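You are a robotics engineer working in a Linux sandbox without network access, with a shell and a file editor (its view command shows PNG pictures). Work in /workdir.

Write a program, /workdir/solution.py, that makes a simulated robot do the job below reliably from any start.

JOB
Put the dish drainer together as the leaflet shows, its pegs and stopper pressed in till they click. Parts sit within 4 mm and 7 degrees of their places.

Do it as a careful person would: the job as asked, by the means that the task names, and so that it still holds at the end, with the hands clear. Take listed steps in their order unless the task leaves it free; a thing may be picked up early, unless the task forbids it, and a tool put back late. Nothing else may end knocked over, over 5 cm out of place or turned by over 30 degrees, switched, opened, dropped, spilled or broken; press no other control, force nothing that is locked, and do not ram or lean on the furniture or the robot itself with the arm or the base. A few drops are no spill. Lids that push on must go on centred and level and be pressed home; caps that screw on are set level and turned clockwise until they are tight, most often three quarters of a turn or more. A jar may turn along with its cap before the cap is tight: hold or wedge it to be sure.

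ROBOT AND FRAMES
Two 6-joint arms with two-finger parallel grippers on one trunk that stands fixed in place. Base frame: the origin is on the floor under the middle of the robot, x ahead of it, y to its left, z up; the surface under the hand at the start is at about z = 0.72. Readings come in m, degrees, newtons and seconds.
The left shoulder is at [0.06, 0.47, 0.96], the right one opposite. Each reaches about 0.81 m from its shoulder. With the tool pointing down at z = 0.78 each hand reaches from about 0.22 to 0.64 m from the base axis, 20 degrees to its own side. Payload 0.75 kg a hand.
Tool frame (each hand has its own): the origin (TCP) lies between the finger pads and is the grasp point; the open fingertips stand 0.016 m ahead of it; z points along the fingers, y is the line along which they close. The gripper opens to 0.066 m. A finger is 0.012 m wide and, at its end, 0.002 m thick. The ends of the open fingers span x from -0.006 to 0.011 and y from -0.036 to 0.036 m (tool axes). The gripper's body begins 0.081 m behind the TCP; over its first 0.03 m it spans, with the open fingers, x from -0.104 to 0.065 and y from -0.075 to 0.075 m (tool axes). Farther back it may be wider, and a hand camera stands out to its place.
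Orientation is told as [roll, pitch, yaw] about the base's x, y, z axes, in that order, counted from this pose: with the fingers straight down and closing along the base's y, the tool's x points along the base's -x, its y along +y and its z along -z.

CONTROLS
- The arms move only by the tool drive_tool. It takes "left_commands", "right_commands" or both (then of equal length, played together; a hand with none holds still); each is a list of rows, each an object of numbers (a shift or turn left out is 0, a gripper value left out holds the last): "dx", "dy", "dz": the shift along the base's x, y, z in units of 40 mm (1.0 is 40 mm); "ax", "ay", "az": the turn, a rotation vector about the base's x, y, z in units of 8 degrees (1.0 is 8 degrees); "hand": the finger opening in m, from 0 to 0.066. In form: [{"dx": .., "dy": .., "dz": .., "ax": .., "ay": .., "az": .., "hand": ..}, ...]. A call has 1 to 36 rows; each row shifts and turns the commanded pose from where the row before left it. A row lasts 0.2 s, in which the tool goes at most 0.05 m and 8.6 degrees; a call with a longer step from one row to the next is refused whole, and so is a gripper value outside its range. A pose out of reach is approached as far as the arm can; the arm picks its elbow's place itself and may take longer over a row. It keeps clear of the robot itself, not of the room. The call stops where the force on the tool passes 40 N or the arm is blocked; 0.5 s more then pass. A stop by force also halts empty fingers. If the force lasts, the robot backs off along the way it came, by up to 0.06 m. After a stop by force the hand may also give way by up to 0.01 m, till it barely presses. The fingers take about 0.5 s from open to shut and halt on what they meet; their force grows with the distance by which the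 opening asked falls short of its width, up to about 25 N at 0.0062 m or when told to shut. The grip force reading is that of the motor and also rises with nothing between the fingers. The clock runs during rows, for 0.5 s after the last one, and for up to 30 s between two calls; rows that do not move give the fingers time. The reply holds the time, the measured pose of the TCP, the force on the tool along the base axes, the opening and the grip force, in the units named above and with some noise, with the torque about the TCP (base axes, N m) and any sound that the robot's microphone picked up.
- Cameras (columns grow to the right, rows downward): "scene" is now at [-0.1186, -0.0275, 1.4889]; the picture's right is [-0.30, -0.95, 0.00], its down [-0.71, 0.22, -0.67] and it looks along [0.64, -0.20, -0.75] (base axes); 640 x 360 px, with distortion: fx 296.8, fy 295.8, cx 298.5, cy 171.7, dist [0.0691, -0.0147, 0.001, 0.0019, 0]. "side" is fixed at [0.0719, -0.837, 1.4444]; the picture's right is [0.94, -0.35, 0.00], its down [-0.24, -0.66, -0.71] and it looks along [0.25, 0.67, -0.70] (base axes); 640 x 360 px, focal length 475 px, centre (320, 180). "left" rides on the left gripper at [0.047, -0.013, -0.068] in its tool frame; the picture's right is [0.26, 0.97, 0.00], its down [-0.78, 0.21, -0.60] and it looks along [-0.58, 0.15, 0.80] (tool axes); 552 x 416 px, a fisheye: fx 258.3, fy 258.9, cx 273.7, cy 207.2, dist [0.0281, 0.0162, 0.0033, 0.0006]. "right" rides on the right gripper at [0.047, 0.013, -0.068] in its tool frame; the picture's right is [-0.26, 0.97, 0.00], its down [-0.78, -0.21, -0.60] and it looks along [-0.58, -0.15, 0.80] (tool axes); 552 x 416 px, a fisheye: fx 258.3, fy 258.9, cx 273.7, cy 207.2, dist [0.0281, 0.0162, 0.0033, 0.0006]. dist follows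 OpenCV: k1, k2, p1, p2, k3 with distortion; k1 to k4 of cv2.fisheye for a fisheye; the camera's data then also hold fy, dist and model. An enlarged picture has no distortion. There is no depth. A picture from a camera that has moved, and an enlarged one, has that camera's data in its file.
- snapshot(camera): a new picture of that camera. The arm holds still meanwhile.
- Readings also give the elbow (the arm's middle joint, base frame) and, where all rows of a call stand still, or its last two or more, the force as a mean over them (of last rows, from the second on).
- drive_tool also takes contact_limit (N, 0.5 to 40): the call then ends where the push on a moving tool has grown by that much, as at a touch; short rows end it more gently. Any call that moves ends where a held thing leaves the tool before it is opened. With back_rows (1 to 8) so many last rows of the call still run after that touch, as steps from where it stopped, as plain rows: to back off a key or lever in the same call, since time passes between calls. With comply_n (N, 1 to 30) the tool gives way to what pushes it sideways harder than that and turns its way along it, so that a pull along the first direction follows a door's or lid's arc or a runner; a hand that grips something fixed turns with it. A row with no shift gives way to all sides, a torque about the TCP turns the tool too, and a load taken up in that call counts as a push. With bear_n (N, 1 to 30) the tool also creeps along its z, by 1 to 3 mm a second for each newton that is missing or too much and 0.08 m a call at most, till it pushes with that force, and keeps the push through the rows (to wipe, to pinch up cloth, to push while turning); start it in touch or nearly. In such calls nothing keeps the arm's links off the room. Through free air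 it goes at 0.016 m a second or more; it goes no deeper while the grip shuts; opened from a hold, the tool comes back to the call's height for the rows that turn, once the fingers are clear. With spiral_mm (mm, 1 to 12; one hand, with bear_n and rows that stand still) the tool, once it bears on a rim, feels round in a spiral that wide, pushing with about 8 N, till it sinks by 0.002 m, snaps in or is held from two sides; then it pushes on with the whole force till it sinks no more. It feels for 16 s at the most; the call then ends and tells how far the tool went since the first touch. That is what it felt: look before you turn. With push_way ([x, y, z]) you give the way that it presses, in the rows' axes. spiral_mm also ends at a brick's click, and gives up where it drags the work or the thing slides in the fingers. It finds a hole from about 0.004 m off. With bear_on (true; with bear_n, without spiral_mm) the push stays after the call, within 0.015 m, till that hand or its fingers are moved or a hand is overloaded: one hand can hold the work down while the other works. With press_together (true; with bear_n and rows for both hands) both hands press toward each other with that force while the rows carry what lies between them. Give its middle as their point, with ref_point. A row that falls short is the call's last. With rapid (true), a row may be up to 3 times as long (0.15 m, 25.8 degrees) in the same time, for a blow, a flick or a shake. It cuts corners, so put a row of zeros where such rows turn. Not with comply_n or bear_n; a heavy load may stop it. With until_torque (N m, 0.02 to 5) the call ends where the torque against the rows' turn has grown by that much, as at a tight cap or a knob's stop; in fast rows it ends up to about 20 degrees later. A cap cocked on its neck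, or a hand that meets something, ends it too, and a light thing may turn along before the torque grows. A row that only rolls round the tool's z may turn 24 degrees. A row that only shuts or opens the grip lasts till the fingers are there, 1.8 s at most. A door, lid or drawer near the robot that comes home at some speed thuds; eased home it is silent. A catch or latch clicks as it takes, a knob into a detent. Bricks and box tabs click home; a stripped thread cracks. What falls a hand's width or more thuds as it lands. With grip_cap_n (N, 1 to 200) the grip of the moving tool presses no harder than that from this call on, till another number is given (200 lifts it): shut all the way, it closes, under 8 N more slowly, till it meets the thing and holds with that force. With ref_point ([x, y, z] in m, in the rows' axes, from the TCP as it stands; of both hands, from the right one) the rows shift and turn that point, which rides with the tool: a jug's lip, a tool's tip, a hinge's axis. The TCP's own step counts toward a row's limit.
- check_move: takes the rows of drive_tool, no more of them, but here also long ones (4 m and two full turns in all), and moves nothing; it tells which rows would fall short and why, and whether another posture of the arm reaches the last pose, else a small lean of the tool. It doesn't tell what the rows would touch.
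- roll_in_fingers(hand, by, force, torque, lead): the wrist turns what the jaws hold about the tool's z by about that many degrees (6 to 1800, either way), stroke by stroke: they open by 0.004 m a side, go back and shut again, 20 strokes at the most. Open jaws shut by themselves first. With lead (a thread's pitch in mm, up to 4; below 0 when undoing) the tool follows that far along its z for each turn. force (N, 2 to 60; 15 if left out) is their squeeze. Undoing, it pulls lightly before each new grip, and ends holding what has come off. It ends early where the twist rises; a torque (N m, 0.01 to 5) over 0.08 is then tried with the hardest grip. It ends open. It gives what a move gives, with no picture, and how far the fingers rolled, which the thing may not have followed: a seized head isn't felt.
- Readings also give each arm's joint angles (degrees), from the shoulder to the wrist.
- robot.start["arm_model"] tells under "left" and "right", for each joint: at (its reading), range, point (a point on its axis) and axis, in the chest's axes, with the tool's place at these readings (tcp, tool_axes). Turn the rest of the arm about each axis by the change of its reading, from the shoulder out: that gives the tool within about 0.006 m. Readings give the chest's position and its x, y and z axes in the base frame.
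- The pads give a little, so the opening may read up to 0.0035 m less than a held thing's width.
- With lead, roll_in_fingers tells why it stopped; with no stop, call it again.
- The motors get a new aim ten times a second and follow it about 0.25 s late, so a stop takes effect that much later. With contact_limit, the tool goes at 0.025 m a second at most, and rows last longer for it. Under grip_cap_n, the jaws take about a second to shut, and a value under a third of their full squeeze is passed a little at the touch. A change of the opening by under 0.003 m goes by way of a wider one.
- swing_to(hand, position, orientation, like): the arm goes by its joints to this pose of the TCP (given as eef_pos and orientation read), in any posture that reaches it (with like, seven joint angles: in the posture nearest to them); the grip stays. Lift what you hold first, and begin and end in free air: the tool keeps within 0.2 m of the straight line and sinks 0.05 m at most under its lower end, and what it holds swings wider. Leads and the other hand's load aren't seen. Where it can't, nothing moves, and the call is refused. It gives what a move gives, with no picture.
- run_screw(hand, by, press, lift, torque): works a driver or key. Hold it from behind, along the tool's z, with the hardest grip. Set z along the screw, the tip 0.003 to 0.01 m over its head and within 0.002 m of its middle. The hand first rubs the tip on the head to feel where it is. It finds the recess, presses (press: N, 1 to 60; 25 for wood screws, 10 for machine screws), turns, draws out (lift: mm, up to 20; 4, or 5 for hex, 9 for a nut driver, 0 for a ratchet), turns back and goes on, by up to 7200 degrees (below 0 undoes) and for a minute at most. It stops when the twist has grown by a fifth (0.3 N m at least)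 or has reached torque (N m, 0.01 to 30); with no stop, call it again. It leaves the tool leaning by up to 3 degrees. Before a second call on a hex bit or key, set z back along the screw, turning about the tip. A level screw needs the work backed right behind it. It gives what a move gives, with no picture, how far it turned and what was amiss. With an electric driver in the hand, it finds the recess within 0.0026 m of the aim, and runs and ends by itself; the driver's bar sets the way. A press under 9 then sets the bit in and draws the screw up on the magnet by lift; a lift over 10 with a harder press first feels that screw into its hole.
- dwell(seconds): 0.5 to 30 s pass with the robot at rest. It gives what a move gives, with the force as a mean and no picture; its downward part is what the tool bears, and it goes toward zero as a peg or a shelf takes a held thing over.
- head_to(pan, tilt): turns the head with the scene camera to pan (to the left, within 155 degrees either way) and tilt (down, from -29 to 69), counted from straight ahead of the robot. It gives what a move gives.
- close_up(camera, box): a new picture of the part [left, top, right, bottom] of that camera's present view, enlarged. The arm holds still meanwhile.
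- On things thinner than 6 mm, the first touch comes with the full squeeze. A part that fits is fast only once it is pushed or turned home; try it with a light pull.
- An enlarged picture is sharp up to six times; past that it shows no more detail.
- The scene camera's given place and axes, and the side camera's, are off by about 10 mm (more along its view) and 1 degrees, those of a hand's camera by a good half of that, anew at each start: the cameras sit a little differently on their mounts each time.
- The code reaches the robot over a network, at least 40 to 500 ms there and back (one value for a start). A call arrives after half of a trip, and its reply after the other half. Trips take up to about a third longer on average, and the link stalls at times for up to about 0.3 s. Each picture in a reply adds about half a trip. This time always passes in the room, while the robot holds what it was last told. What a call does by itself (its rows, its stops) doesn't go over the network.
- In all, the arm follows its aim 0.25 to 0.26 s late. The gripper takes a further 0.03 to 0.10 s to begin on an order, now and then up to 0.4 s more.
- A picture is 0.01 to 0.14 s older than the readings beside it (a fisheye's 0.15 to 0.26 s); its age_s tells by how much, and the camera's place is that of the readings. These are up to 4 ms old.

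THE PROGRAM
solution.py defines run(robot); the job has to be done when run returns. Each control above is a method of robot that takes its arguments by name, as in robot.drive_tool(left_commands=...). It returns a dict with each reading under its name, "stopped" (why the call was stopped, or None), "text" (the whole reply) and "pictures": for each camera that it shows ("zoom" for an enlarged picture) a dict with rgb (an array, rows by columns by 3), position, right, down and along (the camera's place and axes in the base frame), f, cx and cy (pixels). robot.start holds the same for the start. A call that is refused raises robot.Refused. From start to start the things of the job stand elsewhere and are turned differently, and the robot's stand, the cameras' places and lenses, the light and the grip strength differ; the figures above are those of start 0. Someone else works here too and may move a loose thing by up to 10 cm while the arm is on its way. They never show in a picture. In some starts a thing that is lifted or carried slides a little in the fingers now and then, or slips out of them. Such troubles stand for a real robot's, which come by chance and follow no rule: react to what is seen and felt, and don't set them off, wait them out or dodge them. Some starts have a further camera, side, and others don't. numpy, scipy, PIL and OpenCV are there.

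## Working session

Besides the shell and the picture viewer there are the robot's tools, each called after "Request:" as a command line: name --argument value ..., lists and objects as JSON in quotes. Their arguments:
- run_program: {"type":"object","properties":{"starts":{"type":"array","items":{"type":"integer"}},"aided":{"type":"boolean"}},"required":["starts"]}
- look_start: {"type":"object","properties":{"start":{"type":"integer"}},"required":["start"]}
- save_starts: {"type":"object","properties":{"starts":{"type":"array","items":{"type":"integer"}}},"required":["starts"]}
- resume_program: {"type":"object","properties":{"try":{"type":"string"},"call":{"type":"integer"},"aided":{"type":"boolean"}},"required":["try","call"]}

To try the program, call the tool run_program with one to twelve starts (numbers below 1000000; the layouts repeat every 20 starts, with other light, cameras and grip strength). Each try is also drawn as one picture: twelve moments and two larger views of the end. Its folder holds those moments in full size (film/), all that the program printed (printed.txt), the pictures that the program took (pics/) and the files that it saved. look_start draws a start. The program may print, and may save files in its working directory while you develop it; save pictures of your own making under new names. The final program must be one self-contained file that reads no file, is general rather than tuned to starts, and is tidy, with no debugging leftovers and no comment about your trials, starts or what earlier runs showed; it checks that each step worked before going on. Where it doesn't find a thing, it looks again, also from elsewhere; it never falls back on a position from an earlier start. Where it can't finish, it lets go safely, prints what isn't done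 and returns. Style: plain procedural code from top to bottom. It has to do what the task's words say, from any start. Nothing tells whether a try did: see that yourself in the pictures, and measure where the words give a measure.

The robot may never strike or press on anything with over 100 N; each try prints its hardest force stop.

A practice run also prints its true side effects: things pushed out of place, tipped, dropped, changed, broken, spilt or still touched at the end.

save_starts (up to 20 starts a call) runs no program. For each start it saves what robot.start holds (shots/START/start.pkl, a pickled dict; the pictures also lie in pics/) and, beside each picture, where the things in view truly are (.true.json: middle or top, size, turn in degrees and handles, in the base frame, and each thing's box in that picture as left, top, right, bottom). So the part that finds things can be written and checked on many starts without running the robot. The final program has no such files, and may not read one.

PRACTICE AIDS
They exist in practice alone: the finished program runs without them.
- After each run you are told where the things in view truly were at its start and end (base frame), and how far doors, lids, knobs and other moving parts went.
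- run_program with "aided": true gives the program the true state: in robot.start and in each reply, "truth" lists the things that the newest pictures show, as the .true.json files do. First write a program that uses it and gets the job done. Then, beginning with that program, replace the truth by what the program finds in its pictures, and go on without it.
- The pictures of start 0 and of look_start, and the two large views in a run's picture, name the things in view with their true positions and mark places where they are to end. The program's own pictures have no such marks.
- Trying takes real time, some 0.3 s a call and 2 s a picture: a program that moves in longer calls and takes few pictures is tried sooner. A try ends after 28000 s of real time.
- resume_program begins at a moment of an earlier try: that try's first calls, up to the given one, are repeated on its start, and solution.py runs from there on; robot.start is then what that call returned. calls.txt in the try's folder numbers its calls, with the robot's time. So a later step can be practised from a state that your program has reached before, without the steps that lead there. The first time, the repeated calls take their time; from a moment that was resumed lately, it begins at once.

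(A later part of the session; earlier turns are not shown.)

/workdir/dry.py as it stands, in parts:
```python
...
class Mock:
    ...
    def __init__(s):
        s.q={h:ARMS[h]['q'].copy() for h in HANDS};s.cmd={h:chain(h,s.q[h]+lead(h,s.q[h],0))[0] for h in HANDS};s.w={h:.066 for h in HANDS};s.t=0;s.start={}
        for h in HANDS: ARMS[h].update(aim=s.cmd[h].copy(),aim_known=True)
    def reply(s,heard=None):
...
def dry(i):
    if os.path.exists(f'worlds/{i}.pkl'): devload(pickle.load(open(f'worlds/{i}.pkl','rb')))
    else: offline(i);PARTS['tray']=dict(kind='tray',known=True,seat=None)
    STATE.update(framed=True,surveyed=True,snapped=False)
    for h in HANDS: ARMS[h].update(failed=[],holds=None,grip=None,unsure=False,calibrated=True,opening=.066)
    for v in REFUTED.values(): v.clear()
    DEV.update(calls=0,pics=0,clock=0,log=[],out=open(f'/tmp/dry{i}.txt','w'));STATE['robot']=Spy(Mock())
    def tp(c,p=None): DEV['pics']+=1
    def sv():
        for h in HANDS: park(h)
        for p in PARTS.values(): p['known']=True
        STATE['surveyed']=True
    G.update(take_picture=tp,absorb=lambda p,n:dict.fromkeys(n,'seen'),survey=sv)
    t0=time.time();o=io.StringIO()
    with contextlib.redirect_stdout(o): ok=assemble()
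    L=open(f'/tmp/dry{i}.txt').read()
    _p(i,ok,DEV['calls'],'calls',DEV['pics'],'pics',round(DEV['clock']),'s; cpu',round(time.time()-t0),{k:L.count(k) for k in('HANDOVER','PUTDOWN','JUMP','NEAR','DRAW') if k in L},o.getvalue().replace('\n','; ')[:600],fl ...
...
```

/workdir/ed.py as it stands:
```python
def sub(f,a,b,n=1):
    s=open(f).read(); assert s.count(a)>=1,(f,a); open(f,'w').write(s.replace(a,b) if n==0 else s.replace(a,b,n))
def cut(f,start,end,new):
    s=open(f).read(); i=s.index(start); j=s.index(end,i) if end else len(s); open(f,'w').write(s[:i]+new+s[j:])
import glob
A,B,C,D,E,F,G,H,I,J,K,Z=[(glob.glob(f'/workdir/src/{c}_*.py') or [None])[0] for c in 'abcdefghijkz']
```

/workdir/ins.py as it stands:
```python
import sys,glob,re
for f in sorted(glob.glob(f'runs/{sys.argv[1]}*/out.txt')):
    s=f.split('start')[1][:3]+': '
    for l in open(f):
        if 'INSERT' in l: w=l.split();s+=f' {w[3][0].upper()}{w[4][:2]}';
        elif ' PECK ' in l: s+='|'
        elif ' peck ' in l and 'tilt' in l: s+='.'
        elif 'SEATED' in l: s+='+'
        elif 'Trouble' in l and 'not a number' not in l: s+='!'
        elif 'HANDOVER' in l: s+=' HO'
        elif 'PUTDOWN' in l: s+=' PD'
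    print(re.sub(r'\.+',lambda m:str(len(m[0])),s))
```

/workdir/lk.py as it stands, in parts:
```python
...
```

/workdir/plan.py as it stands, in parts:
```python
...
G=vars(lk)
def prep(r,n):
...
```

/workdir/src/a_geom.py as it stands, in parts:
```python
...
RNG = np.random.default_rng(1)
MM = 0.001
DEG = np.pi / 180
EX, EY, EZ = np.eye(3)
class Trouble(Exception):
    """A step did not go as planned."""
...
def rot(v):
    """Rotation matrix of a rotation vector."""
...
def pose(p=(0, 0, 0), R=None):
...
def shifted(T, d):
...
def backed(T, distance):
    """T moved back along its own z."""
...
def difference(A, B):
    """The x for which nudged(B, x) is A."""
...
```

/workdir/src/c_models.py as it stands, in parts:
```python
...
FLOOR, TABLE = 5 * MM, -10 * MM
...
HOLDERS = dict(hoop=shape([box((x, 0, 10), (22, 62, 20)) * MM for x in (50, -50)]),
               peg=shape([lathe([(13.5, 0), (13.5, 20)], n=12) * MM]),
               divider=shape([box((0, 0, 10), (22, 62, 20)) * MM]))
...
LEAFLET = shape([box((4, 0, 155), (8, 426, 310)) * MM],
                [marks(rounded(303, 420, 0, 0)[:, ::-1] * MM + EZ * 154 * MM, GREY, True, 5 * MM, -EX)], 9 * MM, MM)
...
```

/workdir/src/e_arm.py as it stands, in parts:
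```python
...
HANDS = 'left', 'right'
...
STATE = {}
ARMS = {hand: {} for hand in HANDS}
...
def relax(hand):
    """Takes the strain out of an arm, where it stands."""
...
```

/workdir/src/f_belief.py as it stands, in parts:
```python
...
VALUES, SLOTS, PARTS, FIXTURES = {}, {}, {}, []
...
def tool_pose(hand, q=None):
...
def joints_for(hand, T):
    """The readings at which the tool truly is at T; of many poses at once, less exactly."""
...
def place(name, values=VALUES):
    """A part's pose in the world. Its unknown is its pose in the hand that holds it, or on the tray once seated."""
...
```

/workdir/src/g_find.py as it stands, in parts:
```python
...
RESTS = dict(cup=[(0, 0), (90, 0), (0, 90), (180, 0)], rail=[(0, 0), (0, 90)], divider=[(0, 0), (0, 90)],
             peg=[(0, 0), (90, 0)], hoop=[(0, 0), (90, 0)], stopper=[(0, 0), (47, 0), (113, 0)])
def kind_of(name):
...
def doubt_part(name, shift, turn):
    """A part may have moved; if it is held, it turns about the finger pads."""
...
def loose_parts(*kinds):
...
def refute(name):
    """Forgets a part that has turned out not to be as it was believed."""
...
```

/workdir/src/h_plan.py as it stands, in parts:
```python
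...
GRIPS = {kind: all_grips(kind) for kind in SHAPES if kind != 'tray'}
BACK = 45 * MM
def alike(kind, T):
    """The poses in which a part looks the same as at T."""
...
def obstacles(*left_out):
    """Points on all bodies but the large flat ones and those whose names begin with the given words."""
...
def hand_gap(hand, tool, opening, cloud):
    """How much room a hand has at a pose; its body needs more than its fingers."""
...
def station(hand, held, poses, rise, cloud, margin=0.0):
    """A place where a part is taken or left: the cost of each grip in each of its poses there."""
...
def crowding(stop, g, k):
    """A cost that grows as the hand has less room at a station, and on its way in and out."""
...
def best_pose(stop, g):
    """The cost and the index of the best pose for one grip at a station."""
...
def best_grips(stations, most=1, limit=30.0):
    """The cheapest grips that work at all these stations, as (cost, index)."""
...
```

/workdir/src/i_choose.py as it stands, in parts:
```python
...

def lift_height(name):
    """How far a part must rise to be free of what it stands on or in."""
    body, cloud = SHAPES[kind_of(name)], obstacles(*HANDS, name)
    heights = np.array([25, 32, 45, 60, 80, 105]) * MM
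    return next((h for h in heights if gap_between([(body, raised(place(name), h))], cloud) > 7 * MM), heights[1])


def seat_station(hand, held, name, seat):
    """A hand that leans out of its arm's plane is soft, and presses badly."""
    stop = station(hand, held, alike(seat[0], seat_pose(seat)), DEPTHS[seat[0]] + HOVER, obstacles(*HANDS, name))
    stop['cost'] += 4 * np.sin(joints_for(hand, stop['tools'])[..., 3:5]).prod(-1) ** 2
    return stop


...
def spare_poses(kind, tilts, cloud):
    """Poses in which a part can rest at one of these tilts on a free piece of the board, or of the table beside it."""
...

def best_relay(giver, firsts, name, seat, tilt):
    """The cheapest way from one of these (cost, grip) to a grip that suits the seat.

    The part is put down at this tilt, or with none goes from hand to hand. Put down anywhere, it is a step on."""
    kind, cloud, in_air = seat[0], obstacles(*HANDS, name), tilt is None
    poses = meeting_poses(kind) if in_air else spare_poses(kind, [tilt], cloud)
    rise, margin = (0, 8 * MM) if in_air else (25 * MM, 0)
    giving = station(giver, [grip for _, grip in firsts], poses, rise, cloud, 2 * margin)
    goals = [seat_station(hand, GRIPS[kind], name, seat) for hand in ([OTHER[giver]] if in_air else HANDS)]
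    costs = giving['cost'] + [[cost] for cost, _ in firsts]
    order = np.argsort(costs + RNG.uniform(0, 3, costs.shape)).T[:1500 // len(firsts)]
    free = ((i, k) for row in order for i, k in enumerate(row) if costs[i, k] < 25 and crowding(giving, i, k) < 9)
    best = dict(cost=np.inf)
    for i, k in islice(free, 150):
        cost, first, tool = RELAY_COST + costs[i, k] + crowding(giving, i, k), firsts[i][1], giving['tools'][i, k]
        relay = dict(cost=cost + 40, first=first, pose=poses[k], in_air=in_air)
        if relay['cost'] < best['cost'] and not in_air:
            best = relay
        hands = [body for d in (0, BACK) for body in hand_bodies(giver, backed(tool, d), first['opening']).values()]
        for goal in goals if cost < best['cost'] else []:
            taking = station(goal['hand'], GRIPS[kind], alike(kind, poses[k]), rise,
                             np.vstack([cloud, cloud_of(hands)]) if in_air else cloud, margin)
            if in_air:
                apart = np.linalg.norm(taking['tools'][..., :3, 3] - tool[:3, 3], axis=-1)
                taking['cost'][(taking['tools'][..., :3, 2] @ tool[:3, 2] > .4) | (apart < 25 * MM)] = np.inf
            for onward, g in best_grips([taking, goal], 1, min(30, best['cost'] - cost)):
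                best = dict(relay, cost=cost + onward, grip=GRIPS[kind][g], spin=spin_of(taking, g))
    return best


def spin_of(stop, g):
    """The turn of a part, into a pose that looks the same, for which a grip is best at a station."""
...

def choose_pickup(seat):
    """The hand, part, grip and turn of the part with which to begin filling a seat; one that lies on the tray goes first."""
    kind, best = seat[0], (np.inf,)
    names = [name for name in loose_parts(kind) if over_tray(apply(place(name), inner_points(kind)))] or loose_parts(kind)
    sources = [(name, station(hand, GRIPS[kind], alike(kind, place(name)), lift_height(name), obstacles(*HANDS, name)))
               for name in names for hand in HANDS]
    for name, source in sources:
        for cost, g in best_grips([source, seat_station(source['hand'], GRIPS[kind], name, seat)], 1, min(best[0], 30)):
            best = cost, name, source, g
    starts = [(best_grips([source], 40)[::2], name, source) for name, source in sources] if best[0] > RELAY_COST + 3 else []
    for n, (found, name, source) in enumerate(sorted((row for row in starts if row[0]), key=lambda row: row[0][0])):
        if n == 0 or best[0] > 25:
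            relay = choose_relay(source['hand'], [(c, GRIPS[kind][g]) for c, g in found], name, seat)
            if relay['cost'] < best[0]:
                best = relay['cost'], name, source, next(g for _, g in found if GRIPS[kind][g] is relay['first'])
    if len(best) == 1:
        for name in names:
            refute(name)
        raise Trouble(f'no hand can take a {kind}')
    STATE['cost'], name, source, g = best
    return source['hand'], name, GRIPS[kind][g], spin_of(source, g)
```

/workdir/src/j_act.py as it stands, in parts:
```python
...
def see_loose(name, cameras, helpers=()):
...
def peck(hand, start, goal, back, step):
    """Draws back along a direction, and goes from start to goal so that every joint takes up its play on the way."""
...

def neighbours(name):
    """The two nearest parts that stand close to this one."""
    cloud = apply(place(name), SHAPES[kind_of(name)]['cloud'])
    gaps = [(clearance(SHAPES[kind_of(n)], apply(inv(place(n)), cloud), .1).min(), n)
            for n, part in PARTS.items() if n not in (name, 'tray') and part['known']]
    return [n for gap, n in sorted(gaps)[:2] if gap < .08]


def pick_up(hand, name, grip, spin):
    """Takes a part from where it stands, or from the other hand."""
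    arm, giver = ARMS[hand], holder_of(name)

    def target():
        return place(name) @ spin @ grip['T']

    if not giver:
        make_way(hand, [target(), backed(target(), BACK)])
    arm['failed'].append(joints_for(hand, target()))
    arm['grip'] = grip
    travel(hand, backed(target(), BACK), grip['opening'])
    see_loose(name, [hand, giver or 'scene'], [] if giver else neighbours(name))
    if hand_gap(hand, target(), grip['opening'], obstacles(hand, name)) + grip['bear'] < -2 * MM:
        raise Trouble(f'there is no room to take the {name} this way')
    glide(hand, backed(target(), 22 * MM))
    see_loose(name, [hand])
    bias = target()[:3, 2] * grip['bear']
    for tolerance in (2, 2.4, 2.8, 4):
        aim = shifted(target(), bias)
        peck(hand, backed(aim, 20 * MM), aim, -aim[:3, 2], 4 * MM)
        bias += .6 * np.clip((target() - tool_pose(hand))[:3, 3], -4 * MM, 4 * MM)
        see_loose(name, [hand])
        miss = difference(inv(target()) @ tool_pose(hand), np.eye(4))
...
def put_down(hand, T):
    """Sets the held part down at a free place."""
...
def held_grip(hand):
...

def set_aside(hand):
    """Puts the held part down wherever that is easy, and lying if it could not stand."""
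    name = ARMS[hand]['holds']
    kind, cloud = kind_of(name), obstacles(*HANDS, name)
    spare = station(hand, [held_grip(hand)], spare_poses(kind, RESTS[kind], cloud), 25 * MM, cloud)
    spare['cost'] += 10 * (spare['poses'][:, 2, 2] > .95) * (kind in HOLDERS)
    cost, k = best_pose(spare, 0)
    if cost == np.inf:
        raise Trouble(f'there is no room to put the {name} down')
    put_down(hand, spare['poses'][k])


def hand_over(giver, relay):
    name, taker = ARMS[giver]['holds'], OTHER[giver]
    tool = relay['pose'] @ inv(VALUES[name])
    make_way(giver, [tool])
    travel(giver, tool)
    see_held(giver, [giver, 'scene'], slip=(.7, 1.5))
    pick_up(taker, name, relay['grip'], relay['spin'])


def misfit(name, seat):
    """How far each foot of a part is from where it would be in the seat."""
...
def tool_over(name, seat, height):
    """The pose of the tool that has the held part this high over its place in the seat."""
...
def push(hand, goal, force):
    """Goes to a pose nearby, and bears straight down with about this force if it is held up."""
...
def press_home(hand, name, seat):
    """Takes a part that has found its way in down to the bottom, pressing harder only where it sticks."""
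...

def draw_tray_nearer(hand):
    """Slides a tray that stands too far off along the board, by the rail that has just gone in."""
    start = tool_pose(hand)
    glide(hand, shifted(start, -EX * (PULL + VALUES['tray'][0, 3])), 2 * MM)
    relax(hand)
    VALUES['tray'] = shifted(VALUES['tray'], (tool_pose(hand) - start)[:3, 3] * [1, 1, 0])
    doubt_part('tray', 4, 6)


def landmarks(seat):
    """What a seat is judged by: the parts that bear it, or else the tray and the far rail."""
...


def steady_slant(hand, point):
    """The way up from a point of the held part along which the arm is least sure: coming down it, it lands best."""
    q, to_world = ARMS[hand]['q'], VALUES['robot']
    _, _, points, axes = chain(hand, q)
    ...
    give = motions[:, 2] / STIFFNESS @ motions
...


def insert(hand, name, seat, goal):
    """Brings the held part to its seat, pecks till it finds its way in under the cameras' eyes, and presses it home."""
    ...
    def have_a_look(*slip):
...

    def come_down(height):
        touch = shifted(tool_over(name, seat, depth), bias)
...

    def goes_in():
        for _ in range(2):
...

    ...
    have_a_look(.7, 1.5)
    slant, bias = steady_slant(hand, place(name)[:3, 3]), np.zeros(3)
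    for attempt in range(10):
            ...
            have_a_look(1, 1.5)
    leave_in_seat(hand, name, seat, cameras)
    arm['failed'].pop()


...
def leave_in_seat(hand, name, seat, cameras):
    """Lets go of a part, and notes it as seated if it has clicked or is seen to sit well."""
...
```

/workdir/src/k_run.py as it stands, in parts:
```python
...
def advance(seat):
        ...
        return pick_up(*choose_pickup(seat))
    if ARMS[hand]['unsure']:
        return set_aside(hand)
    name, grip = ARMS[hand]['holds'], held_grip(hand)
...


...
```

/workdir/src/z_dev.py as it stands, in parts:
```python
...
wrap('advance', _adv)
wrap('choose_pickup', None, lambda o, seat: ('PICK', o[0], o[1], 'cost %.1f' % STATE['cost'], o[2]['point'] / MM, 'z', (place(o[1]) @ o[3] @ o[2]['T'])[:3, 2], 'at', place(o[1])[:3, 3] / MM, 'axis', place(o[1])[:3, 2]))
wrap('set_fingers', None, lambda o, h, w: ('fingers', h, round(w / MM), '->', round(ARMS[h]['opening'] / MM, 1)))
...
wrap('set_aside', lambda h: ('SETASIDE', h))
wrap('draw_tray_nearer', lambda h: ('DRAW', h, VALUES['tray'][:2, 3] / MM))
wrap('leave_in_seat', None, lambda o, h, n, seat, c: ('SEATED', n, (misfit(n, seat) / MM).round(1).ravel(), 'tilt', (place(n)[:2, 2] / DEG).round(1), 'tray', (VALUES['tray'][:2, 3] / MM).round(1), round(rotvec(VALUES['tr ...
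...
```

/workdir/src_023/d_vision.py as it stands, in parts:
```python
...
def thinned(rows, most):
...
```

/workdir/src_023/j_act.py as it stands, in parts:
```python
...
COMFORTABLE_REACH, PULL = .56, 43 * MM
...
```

```bash
cd /workdir && awk '/INSERT .* divider/{f=1} f' runs/023_start243/out.txt | grep -v "^\[[0-9 s]*\] L" | cut -c1-130 | head -120
```

```text
[531 1221s] INSERT right divider 1 z [-0.    0.76 -0.65] q [25. 58. 50. 53. 61. 96.]
[535 1227s] held [ -3.2   0.9 108.   -3.    0.9 108.1] tilt [0.6 0.4]
[535 1227s] slant [-0.06  0.43  1.  ]
[536 1233s] peck [ 0.2  0.7 97.7  0.4  0.7 97.7] tilt [-0.2  0.6]
[539 1233s] held [ 0.2 -0.7 96.9  0.3 -0.7 97. ] tilt [-0.1  0.5]
[540 1242s] PECK [ 2.2  0.1 92.9  2.3  0.1 93.3] tilt [-0.7  0.1]
[541 1247s] PECK [ 2.   0.1 94.4  2.   0.1 94.6] tilt [-0.9  0.4]
[542 1250s] peck [ 0.5  3.2 98.7  0.6  3.2 98.8] tilt [-0.6  0.4]
[545 1250s] held [ 0.8  1.9 97.9  0.8  1.9 98.3] tilt [-0.5  0.2]
[546 1259s] PECK [ 1.2 -0.6 92.7  1.1 -0.6 93.1] tilt [-0.6  0.1]
[547 1264s] PECK [ 0.4 -1.1 92.6  0.4 -1.1 92.9] tilt [-0.7  0.3]
[548 1267s] peck [-0.5  1.7 95.3 -0.4  1.7 95.5] tilt [-0.3  0.4]
[551 1267s] held [-0.8 -0.5 93.8 -0.5 -0.5 93.5] tilt [-0.2  1. ]
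[552 1274s] PECK [ 1.5 -0.5 92.9  1.3 -0.5 93.3] tilt [-0.9  0.2]
[553 1278s] PECK [ 1.  -0.7 92.5  0.9 -0.7 92.9] tilt [-0.8  0.2]
[554 1282s] peck [-0.9  2.1 94.9 -0.6  2.1 95. ] tilt [-0.3  0.5]
[557 1282s] held [-0.5  0.4 94.9 -0.4  0.4 95.1] tilt [-0.2  0.4]
[558 1290s] PECK [ 2.  -1.1 92.7  1.9 -1.1 93.1] tilt [-0.9  0.2]
[559 1295s] PECK [ 1.4 -1.2 92.7  1.6 -1.2 93.3] tilt [-0.6 -0. ]
[560 1298s] peck [  0.3   3.2 102.5   0.2   3.2 102.9] tilt [-0.8  0.1]
[563 1298s] held [  0.5   2.1 101.1   0.4   2.1 101.7] tilt [-0.6 -0.1]
[564 1307s] PECK [ 0.1  0.2 92.5  0.2  0.2 93.2] tilt [-0.6 -0.2]
[565 1312s] PECK [ 1.4 -1.8 93.8  1.4 -1.8 94.1] tilt [-1.1  0.3]
[565 1312s] PRINT Trouble: the divider 1 does not find its way in
[565 1312s] RECOVER
[567 1323s] ===== ('divider', 0)
[567 1323s] INSERT right divider 1 z [ 0.    0.76 -0.65] q [25. 58. 49. 53. 61. 95.]
[572 1333s] held [ -0.2  -0.6 107.7  -0.2  -0.6 107.6] tilt [-0.4  0.8]
[572 1333s] slant [-0.05  0.43  1.  ]
[573 1340s] peck [  0.8   2.5 102.1   0.8   2.5 102.4] tilt [-0.6  0.3]
[576 1340s] held [  1.4   0.8 101.4   1.4   0.8 101.5] tilt [-0.6  0.5]
[577 1349s] PECK [ 1.8 -0.2 93.2  1.9 -0.2 93.8] tilt [-0.8 -0.1]
[578 1354s] PECK [ 1.4 -0.9 93.1  1.3 -0.9 93.6] tilt [-0.9  0. ]
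[579 1357s] peck [ -0.1   2.  100.2  -0.1   2.1 100.6] tilt [-0.7  0.2]
[582 1357s] held [ 0.3  0.4 99.5  0.3  0.4 99.8] tilt [-0.6  0.4]
[583 1366s] PECK [ 1.6 -0.2 92.8  1.8 -0.2 93.5] tilt [-0.8 -0.2]
[584 1370s] PECK [ 2.4 -1.7 92.9  2.5 -1.7 93.4] tilt [-1.   0.1]
[585 1374s] peck [  1.2   3.6 104.9   1.1   3.6 105.3] tilt [-1.2  0.1]
[588 1374s] held [  1.5   2.  103.9   1.3   2.  104.4] tilt [-1.1  0. ]
[589 1382s] PECK [ 0.2 -0.4 92.6  0.3 -0.4 93.2] tilt [-0.7 -0.1]
[590 1387s] PECK [ 0.1 -1.2 92.8  0.1 -1.2 93.3] tilt [-0.9 -0. ]
[591 1390s] peck [-0.7  0.4 93.6 -0.8  0.4 93.6] tilt [-0.5  0.6]
[594 1390s] held [-0.4 -1.4 93.4 -0.5 -1.4 93.2] tilt [-0.4  0.9]
[595 1400s] PECK [ 0.7 -1.8 92.9  0.6 -1.8 93.4] tilt [-0.8  0. ]
[596 1404s] PECK [ 0.1 -1.9 93.1  0.  -1.9 93.5] tilt [-0.9  0.2]
[597 1408s] peck [  0.3   1.4 101.2   0.2   1.4 101.5] tilt [-1.2  0.2]
[600 1408s] held [  0.6  -0.4 100.3   0.5  -0.4 100.6] tilt [-1.1  0.3]
[601 1417s] PECK [ 1.2 -1.3 92.8  1.3 -1.3 93.3] tilt [-0.9 -0. ]
[602 1421s] PECK [ 0.9 -1.5 94.3  0.9 -1.5 94.6] tilt [-1.1  0.2]
[602 1421s] PRINT Trouble: the divider 1 does not find its way in
[602 1421s] RECOVER
[604 1432s] ===== ('divider', 0)
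[604 1432s] INSERT right divider 1 z [-0.    0.77 -0.64] q [25. 58. 50. 54. 61. 94.]
[609 1443s] held [  0.9  -1.  111.3   0.9  -1.  111.4] tilt [-0.5  0.6]
[609 1443s] slant [-0.05  0.42  1.  ]
[610 1451s] peck [-0.6  2.8 96.6 -0.7  2.8 96.8] tilt [-0.5  0.5]
[613 1451s] held [-0.1  0.8 98.8 -0.1  0.8 98.9] tilt [-0.3  0.5]
[614 1460s] PECK [ 1.2 -0.9 93.6  1.2 -0.9 94.1] tilt [-0.7  0. ]
[615 1464s] PECK [ 2.3 -1.4 95.8  2.4 -1.4 96.1] tilt [-1.1  0.3]
[616 1468s] peck [ 0.8  2.3 98.9  0.7  2.3 99.1] tilt [-0.6  0.4]
[619 1468s] held [ 1.1  1.6 98.1  1.   1.6 98.4] tilt [-0.6  0.3]
[620 1476s] PECK [ 1.  -0.3 93.1  1.  -0.3 93.6] tilt [-0.9  0.1]
[621 1481s] PECK [ 1.3 -0.2 92.9  1.3 -0.2 93.5] tilt [-0.9 -0.1]
[622 1484s] peck [  0.5   2.2 100.9   0.5   2.2 101.1] tilt [-1.   0.4]
[625 1484s] held [  0.7  -0.  100.4   0.7  -0.  100.3] tilt [-0.8  0.7]
[626 1493s] PECK [ 1.4 -1.1 92.7  1.4 -1.1 93.4] tilt [-0.7 -0.2]
[627 1498s] PECK [ 1.1 -1.1 92.8  1.2 -1.  93.4] tilt [-0.9 -0. ]
[628 1501s] peck [  0.7   2.9 102.4   0.5   2.9 102.8] tilt [-1.1  0.1]
[631 1501s] held [  1.1   0.8 101.7   0.9   0.8 102. ] tilt [-1.   0.4]
[632 1510s] PECK [ 0.3  0.1 92.7  0.5  0.1 93.7] tilt [-0.6 -0.5]
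[633 1515s] PECK [ 1.9 -0.9 92.9  1.9 -0.9 93.4] tilt [-0.9  0. ]
[634 1518s] peck [ 0.8  1.5 98.1  0.9  1.5 98.4] tilt [-0.8  0.2]
[637 1518s] held [ 0.7 -2.8 96.6  0.8 -2.8 95.6] tilt [-0.7  1.9]
[638 1527s] PECK [-0.4 -2.2 86.3 -0.2 -2.2 86.4] tilt [-0.2  0.5]
[639 1529s] push 1.0 [ 0.  -1.8 79.3 -0.1 -1.8 78.7] tilt [-0.4  1.3] [-14.2, -6.8, 0.2]
[640 1532s] push 1.0 [-0.9 -0.1 60.7 -1.3 -0.2 60.4] tilt [-0.4  1. ] [1.6, 1.7, 2.6]
[641 1536s] push 1.0 [-0.8  0.3 43.8 -1.3  0.3 43.7] tilt [-0.5  0.8] [2.6, 2.6, 2.5]
[642 1539s] push 1.0 [-0.9  0.2 27.5 -1.1  0.2 27.4] tilt [-0.4  0.8] [-0.9, 0.9, 2.3]
[643 1542s] push 1.0 [-1.3  0.3  9.1 -1.8  0.3  8.9] tilt [-0.3  0.8] [-0.1, -0.4, 1.9]
[644 1546s] push 1.0 [0.3 0.6 2.1 0.4 0.6 2.4] tilt [-0.4  0.3] [3.7, 0.9, 8.5]
[645 1548s] push 1.0 [0.7 0.9 2.2 0.5 0.9 2.2] tilt [-0.7  0.6] [-11.1, -4.5, 6.5]
[646 1550s] push 3.0 [ 0.9 -0.3  1.9  0.7 -0.3  1.6] tilt [-0.8  1. ] [-3.6, -0.7, 11.8]
[647 1553s] push 5.0 [ 2.  -2.6  1.9  1.5 -2.6  0.8] tilt [-1.6  1.9] [5.5, 3.8, 13.6]
[651 1554s] held [ 0.4  0.2  1.4 -0.5  0.2  2.1] tilt [-0.6 -0.2]
[652 1561s] push 1.0 [0.3 1.2 2.2 0.3 1.2 2.3] tilt [-0.3  0.5] [3.1, 0.6, 4.8]
[653 1564s] push 3.0 [1.4 0.5 2.1 1.2 0.5 1.9] tilt [-0.9  0.8] [9.8, 5.5, 11.3]
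[654 1566s] push 5.0 [ 1.  -1.8  2.   0.6 -1.8  1.1] tilt [-1.3  1.7] [10.7, 8.4, 13.8]
[658 1567s] held [0.6 0.6 1.4 0.3 0.6 2.1] tilt [-1.1 -0.2]
[659 1574s] fingers right 19 -> 18.9
[663 1577s] SEATED divider 1 [0.4 0.8 1.6 0.3 0.8 1.6] tilt [-0.3  0.5] tray [ 0.3 -0.5] 0.2
[663 1577s] CHECK
[673 1593s] PRINT The dish drainer is put together.
[673 1593s] PRINT cpu 242
```

```bash
cd /workdir && cat > /tmp/e6.py <<'EOF'
import sys; sys.path.insert(0,'/workdir')
from ed import *
# planner: hindrances
sub(I,'''def seat_station(hand, held, name, seat):''','''def source_station(hand, name, *left_out):
    kind = kind_of(name)
    return station(hand, GRIPS[kind], alike(kind, place(name)), lift_height(name), obstacles(*HANDS, name, *left_out))


def seat_station(hand, held, name, seat):''')
sub(I,'''def best_relay(giver''','''def spare_station(hand, held, name):
    """Free places for a part: lying if it could not stand without its holder, else upright."""
    kind, cloud = kind_of(name), obstacles(*HANDS, name)
    stop = station(hand, held, thinned(spare_poses(kind, RESTS[kind], cloud), 100000 // len(held)), 25 * MM, cloud)
    stop['cost'] += 10 * ((stop['poses'][:, 2, 2] > .95) == (kind in HOLDERS))
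    return stop


def best_relay(giver''')
sub(I,'''def choose_pickup(seat):''','''def choose_hindrance(names):
    """The hand, part, grip and turn with which to take away a loose part that keeps the hands from one of these."""
    for name, hand, taker in product(names, HANDS, HANDS):
        for other in neighbours(name):
            if not PARTS[other]['seat'] and best_grips([source_station(hand, name, other)]):
                source = source_station(taker, other)
                for _, g in best_grips([source, spare_station(taker, source['grips'], other)]):
                    return taker, other, source['grips'][g], spin_of(source, g)
    for name in names:
        refute(name)
    raise Trouble('no hand can take the next part')


def choose_pickup(seat):''')
sub(I,"""    sources = [(name, station(hand, GRIPS[kind], alike(kind, place(name)), lift_height(name), obstacles(*HANDS, name)))
               for name in names for hand in HANDS]
""","""    sources = [(name, source_station(hand, name)) for name in names for hand in HANDS]
""")
sub(I,"""        for name in names:
            refute(name)
        raise Trouble(f'no hand can take a {kind}')
    STATE['cost'], name""","""        return choose_hindrance(names)
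    STATE['cost'], name""")
s=open(J).read();i=s.index('def neighbours(name):');j=s.index('def pick_up(');nb=s[i:j];open(J,'w').write(s[:i]+s[j:])
sub(I,'def lift_height(name):',nb+'def lift_height(name):')
cut(J,"def set_aside(hand):","def hand_over",'''def set_aside(hand):
    """Puts the held part down wherever that is easy."""
    name = ARMS[hand]['holds']
    spare = spare_station(hand, [held_grip(hand)], name)
    cost, k = best_pose(spare, 0)
    if cost == np.inf:
        raise Trouble(f'there is no room to put the {name} down')
    put_down(hand, spare['poses'][k])


''')
sub(K,"    if ARMS[hand]['unsure']:\n        return set_aside(hand)","    if ARMS[hand]['unsure'] or kind_of(ARMS[hand]['holds']) != seat[0]:\n        return set_aside(hand)")
# pick_up: plan anew when the part has been moved
sub(J,"""    see_loose(name, [hand, giver or 'scene'], [] if giver else neighbours(name))
    if hand_gap(""","""    see_loose(name, [hand, giver or 'scene'], [] if giver else neighbours(name))
    if np.linalg.norm(difference(backed(target(), BACK), tool_pose(hand)) * [1, 1, 1, .1, .1, .1]) > 30 * MM:
        raise Trouble(f'the {name} has been moved')
    if hand_gap(""")
# tray drawing
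cut(J,"def draw_tray_nearer(hand):","def landmarks",'''def draw_tray_nearer(hand, name, seat):
    """Slides a tray that stands too far off along the board, by the rail that has just gone in."""
    start = tool_pose(hand)
    push(hand, shifted(tool_over(name, seat, 0), -EX * (PULL + VALUES['tray'][0, 3])), 5)
    relax(hand)
    VALUES['tray'] = shifted(VALUES['tray'], (tool_pose(hand) - start)[:3, 3] * [1, 1, 0])
    doubt_part('tray', 4, 6)


''')
cut(J,"def steady_slant(hand, point):","    q, to_world",'''def steady_slant(hand, point):
    """The way up from a held point along which the arm gives most; coming down along it, the point lands best."""
''')
cut(J,"    def come_down(height):","    def goes_in():",'''    def come_down(height, offset):
        """Gives the miss at the end."""
        touch = shifted(tool_over(name, seat, depth), offset)
        peck(hand, shifted(touch, slant * 12 * MM), shifted(touch, slant * height), EZ, 2 * MM)
        return misfit(name, seat).mean(0) - EZ * depth - slant * max(height, 0)

''')
cut(J,"    slant, bias = steady_slant","    leave_in_seat(hand, name, seat, cameras)\n    arm['failed']",'''    slant, bias, probe, landings = steady_slant(hand, place(name)[:3, 3]), np.zeros(3), np.zeros(3), []
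    for attempt in range(10):
        if kind == 'hoop' or attempt % 2 == 0:
            bias = np.clip(bias - .4 * come_down(4 * MM, bias), -3 * MM, 3 * MM)
            have_a_look(*((.4, 2) if attempt else (.2, .5)))
        landings.append(come_down(-5 * MM, bias + probe) - probe)
        if goes_in():
            break
        probe = np.clip(RNG.normal(-.7 * np.mean(landings[-4:], 0), .4 * MM), -2 * MM, 2 * MM) * [1, 1, 0]
    else:
        raise Trouble(f'the {name} does not find its way in')
    for _ in range(3 if seat == ('rail', 0) and -VALUES['robot'][0, 3] > COMFORTABLE_REACH else 0):
        if VALUES['tray'][0, 3] > 6 * MM - PULL:
            draw_tray_nearer(hand, name, seat)
            have_a_look(1, 1.5)
            press_home(hand, name, seat)
''')
sub(Z,"lambda h: ('DRAW'","lambda h, *a: ('DRAW'")
sub(Z,"'cost %.1f' % STATE['cost']","'cost %.1f' % STATE.pop('cost', -1)")
EOF
python /tmp/e6.py; python ins.py 023 | tail -40 | cut -c1-200; sed -i 's/,aim_known=True//' dry.py
```

```text
240:  Rst1|+ Rra1||1||+! Lra1||1|! PD Rra1||1||1||1||1||! Rra1||1||1||1||1||! PD Rpe1|+ Rpe1|+ Rpe1|+ Rcu1|+ Rdi1|+
241: !!!! Lra1|+ Lra1||1||1||1||1|! PD Lra1|+ Lho1|+ Lho1|+ Lho1|+ Lho1|+ Lho1|+ Lho1|+!!!!
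242: !!!! Lra1|+ Lra1|+ Lho1|+ Lho1|1|1|+ Lho1|+ Lho1|+ Lho1|+ Lho1|+ Rpe1|+ HO Lpe1|+ Rpe1|+ Rcu1|+ Rdi1|+
243:  Rst1|+ Lra1|+ PD Lra1|+ Lho1|+ Lho1|+ Lho1|+ Lho1|+ Lho1|+ Lho1|+ HO Lpe1|+ HO Lpe1|+ Rpe1|+ Rcu1|+ Rdi1||1||1||1||1||! Rdi1||1||1||1||1||! Rdi1||1||1||1||1|+
247:  PD PD Rst1|+ Rra1|+ Rra1|+ Lho1|1|1|1|1|+ Lho1|+ Lho1|+ Lho1|+ Lho1|+ Lho1|+ Rpe1|+ HO Lpe1|+ Rpe1|+ Rcu1||1|+ Rdi1|+
248:  Rst1|+ Lra1|+ Rra1|+ Lho1|+ Lho1|+ Lho1|+ Lho1|+ Lho1|+ Lho1|+ Rpe1|+ HO Lpe1|+ Rpe1||+ Rcu1|+ Rdi1|+
249:  Rst1|+ Lra1|+ Lra1||1||1||1|+ Lho1|+ Lho1|+ Lho1|+ Lho1|+ Lho1|+ Lho1|+ Rpe1||1|+ HO Lpe1|+ Rpe1|+! Rcu1|+ Rdi1|+
250:  HO Lst1|+ Lra1|+ Lra1|+ Lho1|+ Lho1|+ Lho1|+ Lho1|+ Lho1|+ Lho1|+ HO Lpe1|+ HO Lpe1|+ Rpe1|+ Rcu1||1|+ Rdi1|+
252:  Rst1|+ Lra1|+ PD Lra1|+ Lho1|+ Lho1|+ Lho1|+ Lho1|+ Lho1|! Lho1|1|1|+ Lho1|+ HO Lpe1||1||1|+ HO Lpe1|+ Rpe1|+!!!!
254:  Rst1|+ Lra1|+ PD PD PD PD! PD PD PD PD! PD PD PD PD! PD PD PD PD! HO Lpe1|+ HO Lpe1|+ Rpe1|+ Rcu1|+ Rdi1||+
256: !!!! Lra1|+ Lra1|+ Lho1|+ Lho1|+ Lho1|+ Lho1|+ Lho1|+ Lho1|+ Rpe1|+ HO Lpe1|+ Rpe1|+ Rcu1|+ Rdi1|+
259:  Rst1|+! Lra1||1||1||1||1||! Lra1|+!!!! Rpe1|+ HO Lpe1|+ Rpe1|+ Rcu1|+ Rdi1|+
```

```bash
cd /workdir && python - <<'EOF'
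import sys; sys.path.insert(0,'/workdir')
from ed import *
sub('/workdir/dry.py',"    STATE.update(framed=True","    if not any(b is LEAFLET for b,_ in FIXTURES): FIXTURES.append((LEAFLET,pose([.155,{2:.03,12:.027,19:-.063}.get(i,-.02),TABLE],rot(EY*28*DEG))))\n    STATE.update(framed=True")
EOF
(timeout 560 python dry.py 14 2 12 19 4 > /tmp/d1.txt 2>&1 & timeout 560 python dry.py 15 5 6 17 18 > /tmp/d2.txt 2>&1; wait); cat /tmp/d1.txt /tmp/d2.txt
```

```text
Traceback (most recent call last):
  File "/workdir/dry.py", line 53, in <module>
    for i in sys.argv[1:]: dry(int(i))
                           ~~~^^^^^^^^
  File "/workdir/dry.py", line 49, in dry
    with contextlib.redirect_stdout(o): ok=assemble()
                                           ~~~~~~~~^^
  File "/workdir/src/z_dev.py", line 97, in assemble
    if not persist(4, fill, seat):
           ~~~~~~~^^^^^^^^^^^^^^^
  File "/workdir/src/k_run.py", line 178, in persist
    if attempt(step, *arguments):
       ~~~~~~~^^^^^^^^^^^^^^^^^^
  File "/workdir/src/k_run.py", line 168, in attempt
    step(*arguments)
    ~~~~^^^^^^^^^^^^
  File "/workdir/src/k_run.py", line 115, in fill
    advance(seat)
    ~~~~~~~^^^^^^
  File "/workdir/src/z_dev.py", line 60, in g
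    out = f(*a, **k)
  File "/workdir/src/k_run.py", line 94, in advance
    take_stock(seat)
    ~~~~~~~~~~^^^^^^
  File "/workdir/src/k_run.py", line 69, in take_stock
    if not see(name, ['scene']):
           ~~~^^^^^^^^^^^^^^^^^
  File "/workdir/src/j_act.py", line 45, in see
    k = kind_of(name) == 'rail' and 'scene' in cameras and holes_off(pics[cameras.index('scene')], name)
                                                           ~~~~~~~~~^^^^^^^^^^^^^^^^^^^^^^^^^^^^^^^^^^^^
  File "/workdir/src/j_act.py", line 20, in holes_off
    return max(range(-3, 4), key=merit)
  File "/workdir/src/j_act.py", line 16, in merit
    result = fit([pic], lambda x: ([cameras[pic['camera']]], [(body, nudged(U, x)), *bodies.values()]),
  File "/workdir/src/d_vision.py", line 212, in fit
    motions = view_motions(lambda step: scene(root @ (z + step)), len(z), wanted)
  File "/workdir/src/d_vision.py", line 89, in view_motions
    now, moved = views(np.zeros(n)), [views(1e-3 * e) for e in np.eye(n)]
                 ~~~~~^^^^^^^^^^^^^
  File "/workdir/src/d_vision.py", line 86, in views
    cameras, things = scene(x)
                      ~~~~~^^^
  File "/workdir/src/d_vision.py", line 212, in <lambda>
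    motions = view_motions(lambda step: scene(root @ (z + step)), len(z), wanted)
                                        ~~~~~^^^^^^^^^^^^^^^^^^^
  File "/workdir/src/j_act.py", line 16, in <lambda>
    result = fit([pic], lambda x: ([cameras[pic['camera']]], [(body, nudged(U, x)), *bodies.values()]),
                                            ~~~^^^^^^^^^^
TypeError: 'NoneType' object is not subscriptable
Traceback (most recent call last):
  File "/workdir/dry.py", line 53, in <module>
    for i in sys.argv[1:]: dry(int(i))
                           ~~~^^^^^^^^
  File "/workdir/dry.py", line 49, in dry
    with contextlib.redirect_stdout(o): ok=assemble()
                                           ~~~~~~~~^^
  File "/workdir/src/z_dev.py", line 97, in assemble
    if not persist(4, fill, seat):
           ~~~~~~~^^^^^^^^^^^^^^^
  File "/workdir/src/k_run.py", line 178, in persist
    if attempt(step, *arguments):
       ~~~~~~~^^^^^^^^^^^^^^^^^^
  File "/workdir/src/k_run.py", line 168, in attempt
    step(*arguments)
    ~~~~^^^^^^^^^^^^
  File "/workdir/src/k_run.py", line 115, in fill
    advance(seat)
    ~~~~~~~^^^^^^
  File "/workdir/src/z_dev.py", line 60, in g
    out = f(*a, **k)
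  File "/workdir/src/k_run.py", line 94, in advance
    take_stock(seat)
    ~~~~~~~~~~^^^^^^
  File "/workdir/src/k_run.py", line 69, in take_stock
    if not see(name, ['scene']):
           ~~~^^^^^^^^^^^^^^^^^
  File "/workdir/src/j_act.py", line 45, in see
    k = kind_of(name) == 'rail' and 'scene' in cameras and holes_off(pics[cameras.index('scene')], name)
                                                           ~~~~~~~~~^^^^^^^^^^^^^^^^^^^^^^^^^^^^^^^^^^^^
  File "/workdir/src/j_act.py", line 20, in holes_off
    return max(range(-3, 4), key=merit)
  File "/workdir/src/j_act.py", line 16, in merit
    result = fit([pic], lambda x: ([cameras[pic['camera']]], [(body, nudged(U, x)), *bodies.values()]),
  File "/workdir/src/d_vision.py", line 212, in fit
    motions = view_motions(lambda step: scene(root @ (z + step)), len(z), wanted)
  File "/workdir/src/d_vision.py", line 89, in view_motions
    now, moved = views(np.zeros(n)), [views(1e-3 * e) for e in np.eye(n)]
                 ~~~~~^^^^^^^^^^^^^
  File "/workdir/src/d_vision.py", line 86, in views
    cameras, things = scene(x)
                      ~~~~~^^^
  File "/workdir/src/d_vision.py", line 212, in <lambda>
    motions = view_motions(lambda step: scene(root @ (z + step)), len(z), wanted)
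                                        ~~~~~^^^^^^^^^^^^^^^^^^^
  File "/workdir/src/j_act.py", line 16, in <lambda>
    result = fit([pic], lambda x: ([cameras[pic['camera']]], [(body, nudged(U, x)), *bodies.values()]),
                                            ~~~^^^^^^^^^^
TypeError: 'NoneType' object is not subscriptable
```

```bash
cd /workdir && sed -i "s/G.update(take_picture=tp,/G.update(holes_off=lambda *a:0,take_picture=tp,/" dry.py
(timeout 570 python dry.py 14 2 12 19 4 > /tmp/d1.txt 2>&1 & timeout 570 python dry.py 15 5 6 17 18 > /tmp/d2.txt 2>&1; wait); cat /tmp/d1.txt /tmp/d2.txt | cut -c1-400
```

```text
14 False 280 calls 299 pics 971 s; cpu 83 {'HANDOVER': 1, 'PUTDOWN': 16, 'DRAW': 1} [73 257s] Trouble: no rail gets to its seat; [111 377s] Trouble: no rail gets to its seat; [150 513s] Trouble: no rail gets to its seat; [190 650s] Trouble: no rail gets to its seat; [191 654s] GAVE UP ('rail', 1); 
2 True 233 calls 261 pics 821 s; cpu 84 {'HANDOVER': 1, 'PUTDOWN': 1} 
12 True 254 calls 280 pics 876 s; cpu 67 {'HANDOVER': 2, 'PUTDOWN': 2, 'DRAW': 1} 
19 True 221 calls 248 pics 759 s; cpu 39 {'HANDOVER': 1} 
4 True 223 calls 255 pics 774 s; cpu 46 {'HANDOVER': 2} 
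15 True 220 calls 248 pics 767 s; cpu 36 {'HANDOVER': 1} 
5 True 225 calls 255 pics 778 s; cpu 82 {'HANDOVER': 2} 
6 True 228 calls 255 pics 779 s; cpu 45 {'HANDOVER': 2} 
17 True 224 calls 248 pics 768 s; cpu 30 {'HANDOVER': 1} 
18 True 224 calls 255 pics 760 s; cpu 52 {'HANDOVER': 2} 
```

```bash
cd /workdir && grep -v "^\[[0-9 s]*\] L" /tmp/dry14.txt | sed -n 14,60p | cut -c1-200; cat > /tmp/far.py <<'EOF'
import sys; sys.path.insert(0,'/workdir')
from plan import *
P=G['_print']
for r,n in (('023_start254',37),('023_start252',39)):
  prep(r,n);name=loose_parts('rail')[0];T0=VALUES['tray'].copy();P(T0[:3,3],VALUES['robot'][:3,3])
  for dx in (0,-.008,-.014,-.03):
    VALUES['tray']=shifted(T0,EX*dx)
    for h in HANDS:
        st=seat_station(h,GRIPS['rail'],name,('rail',1));b=best_grips([st],1,100)
        if b: c,g=b[0];k=best_pose(st,g)[1];P(dx,h,round(c,1),GRIPS['rail'][g]['point']/MM,st['tools'][g,k][:3,2],(joints_for(h,st['tools'][g,k])/DEG).round(),crowding(st,g,k),np.isfinite(st['cost']).sum())
        else: P(dx,h,'none',np.isfinite(st['cost']).sum())
EOF
python /tmp/far.py
```

```text
[10 41s] push 1.0 [-0. -0. -0.] tilt [-0. -0.] 0
[11 43s] drive_tool HEARD snap STOPPED None
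[12 44s] fingers right 29 -> 28.8
[13 48s] SEATED stopper 1 [0. 0. 0.] tilt [0. 0.] tray [0. 0.] 0.0
[13 48s] ===== ('rail', 0)
[13 48s] PICK left rail 2 cost -1.0 [ 0.   15.   14.64] z [ 0.02 -0.5  -0.86] at [-165.27  134.99   -0.19] axis [-0.  0.  1.]
[17 65s] peck [ 0.02 -0.02  0.02]
[18 67s] fingers left 0 -> 23.0
[19 70s] held 
[19 70s] ===== ('rail', 0)
[19 70s] INSERT left rail 2 z [ 0.   -0.5  -0.87] q [-38.  61.  51. -30.  52.  69.]
[21 79s] held [-0.   0.1 23.5 -0.   0.1 23.5] tilt [ 0. -0.]
[21 79s] slant [ 0.07 -0.38  1.  ]
[22 82s] peck [ 0.3 -1.5 12.5  0.3 -1.5 12.4] tilt [-0. -0.]
[22 82s] held [ 0.3 -1.5 12.5  0.3 -1.5 12.4] tilt [-0. -0.]
[23 87s] PECK [ 0.   0.   3.5  0.  -0.   3.5] tilt [-0.  0.]
[24 89s] push 1.0 [ 0.  0.  0.  0. -0.  0.] tilt [-0.  0.] 0
[25 92s] push 3.0 [ 0.  0.  0.  0. -0.  0.] tilt [-0.  0.] 0
[26 93s] held [ 0. -0.  0.  0. -0.  0.] tilt [0. 0.]
[26 93s] DRAW left [0. 0.]
[27 99s] push 5  0
[28 100s] held [  1.7   0.9  -8.1  -2.5   1.1 -15.8] tilt [-0. -2.]
[29 103s] push 1.0 [0. 0. 0. 0. 0. 0.] tilt [0. 0.] 0
[30 105s] push 3.0 [0. 0. 0. 0. 0. 0.] tilt [0. 0.] 0
[32 108s] fingers left 40 -> 40.0
[33 111s] SEATED rail 2 [0. 0. 0. 0. 0. 0.] tilt [0. 0.] tray [-45.9   7. ] 0.0
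[33 111s] ===== ('rail', 1)
[33 111s] PICK right rail 1 cost -1.0 [ 0.   30.   14.64] z [ 0.17  0.5  -0.85] at [-224.67 -243.23  -10.01] axis [ 0.01 -0.01  1.  ]
[36 125s] peck [-0.04 -0.07  0.03]
[37 126s] fingers right 0 -> 23.0
[38 130s] held 
[38 130s] ===== ('rail', 1)
[38 130s] PUTDOWN right [-185.91 -469.6    -9.  ] [0. 0. 1.]
[41 142s] fingers right 40 -> 40.0
[42 146s] ===== ('rail', 1)
[42 146s] PICK right rail 1 cost -1.0 [ 0.   30.   14.64] z [-0.28  0.44 -0.85] at [-185.98 -469.56  -10.99] axis [ 0. -0.  1.]
[45 155s] peck [ 0.02 -0.05 -0.04]
[46 156s] fingers right 0 -> 23.0
[47 159s] held 
[47 159s] ===== ('rail', 1)
[47 159s] PUTDOWN right [-131.86 -284.75    1.  ] [0. 0. 1.]
[51 179s] fingers right 40 -> 40.0
[52 182s] ===== ('rail', 1)
[52 182s] PICK right rail 1 cost -1.0 [ 0.   30.   14.64] z [ 0.14 -0.5  -0.85] at [-131.93 -284.84   -1.07] axis [0. 0. 1.]
[55 191s] peck [-0.03 -0.01  0.02]
[56 192s] fingers right 0 -> 23.0
[57 196s] held 
[-0.03  0.01  0.  ] [-0.59  0.03 -0.74]
0 left 5.7 [ 0.   45.   14.64] [ 0.16 -0.5  -0.85] [-32.  62.  50. -28.  48.  74.] 0.7949397924518375 162
0 right 7.2 [ 0.   60.   14.64] [ 0.14  0.5  -0.85] [ 33.  65.  45.  28.  48. -72.] 0.7981236756954105 92
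-0.008 left 5.2 [ 0.   30.   14.64] [ 0.16 -0.5  -0.85] [-34.  63.  49. -27.  47.  72.] 0.791769413586429 195
-0.008 right 6.6 [ 0.   45.   14.64] [ 0.14  0.5  -0.85] [ 35.  65.  44.  27.  48. -70.] 0.7949397924518375 118
-0.014 left 5.0 [ 0.   30.   14.64] [ 0.16 -0.5  -0.85] [-34.  62.  51. -27.  46.  72.] 0.7917694135864309 219
-0.014 right 6.0 [ 0.   45.   14.64] [ 0.14  0.5  -0.85] [ 35.  64.  47.  28.  46. -71.] 0.7949397924518341 134
-0.03 left 3.7 [ 0.   45.   14.64] [ 0.01 -0.5  -0.87] [-32.  63.  49. -31.  57.  71.] 0.46436704794405326 287
-0.03 right 5.1 [ 0.   30.   14.64] [ 0.14  0.5  -0.85] [ 37.  63.  50.  28.  44. -69.] 0.7917694135864242 192
[-0.03  0.    0.  ] [-0.6  -0.02 -0.73]
0 left 4.1 [ 0.   45.   14.64] [ 0.01 -0.5  -0.87] [-24.  63.  48. -36.  60.  77.] 0.4643670479440506 297
0 right 16.2 [ 0.   90.   15.36] [ 0.22  0.65 -0.73] [ 34.  67.  47.  39.  42. -92.] 1.1282645690794146 6
-0.008 left 3.4 [ 0.   15.   14.64] [ 0.01 -0.5  -0.87] [ -28.   64.   46.  -35.   58. -107.] 0.44313637469742456 339
-0.008 right 14.4 [ 0.   90.   14.64] [ 0.25  0.51 -0.82] [ 37.  66.  45.  20.  44. -74.] 1.0896889142753223 11
-0.014 left 3.1 [ 0.   15.   14.64] [ 0.01 -0.5  -0.87] [ -28.   63.   49.  -35.   57. -106.] 0.4431363746974235 377
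-0.014 right 13.7 [ 0.   90.   14.64] [ 0.25  0.51 -0.82] [ 37.  64.  48.  21.  43. -74.] 1.0896889142753223 17
-0.03 left 2.2 [ 0.   30.   13.93] [ 0.01 -0.34 -0.94] [ -30.   60.   51.  -23.   59. -115.] 0.47946188506294846 460
-0.03 right 10.1 [ 0.   90.   15.36] [ 0.11  0.65 -0.75] [ 34.  64.  50.  40.  47. -88.] 0.8466817216761686 37
```

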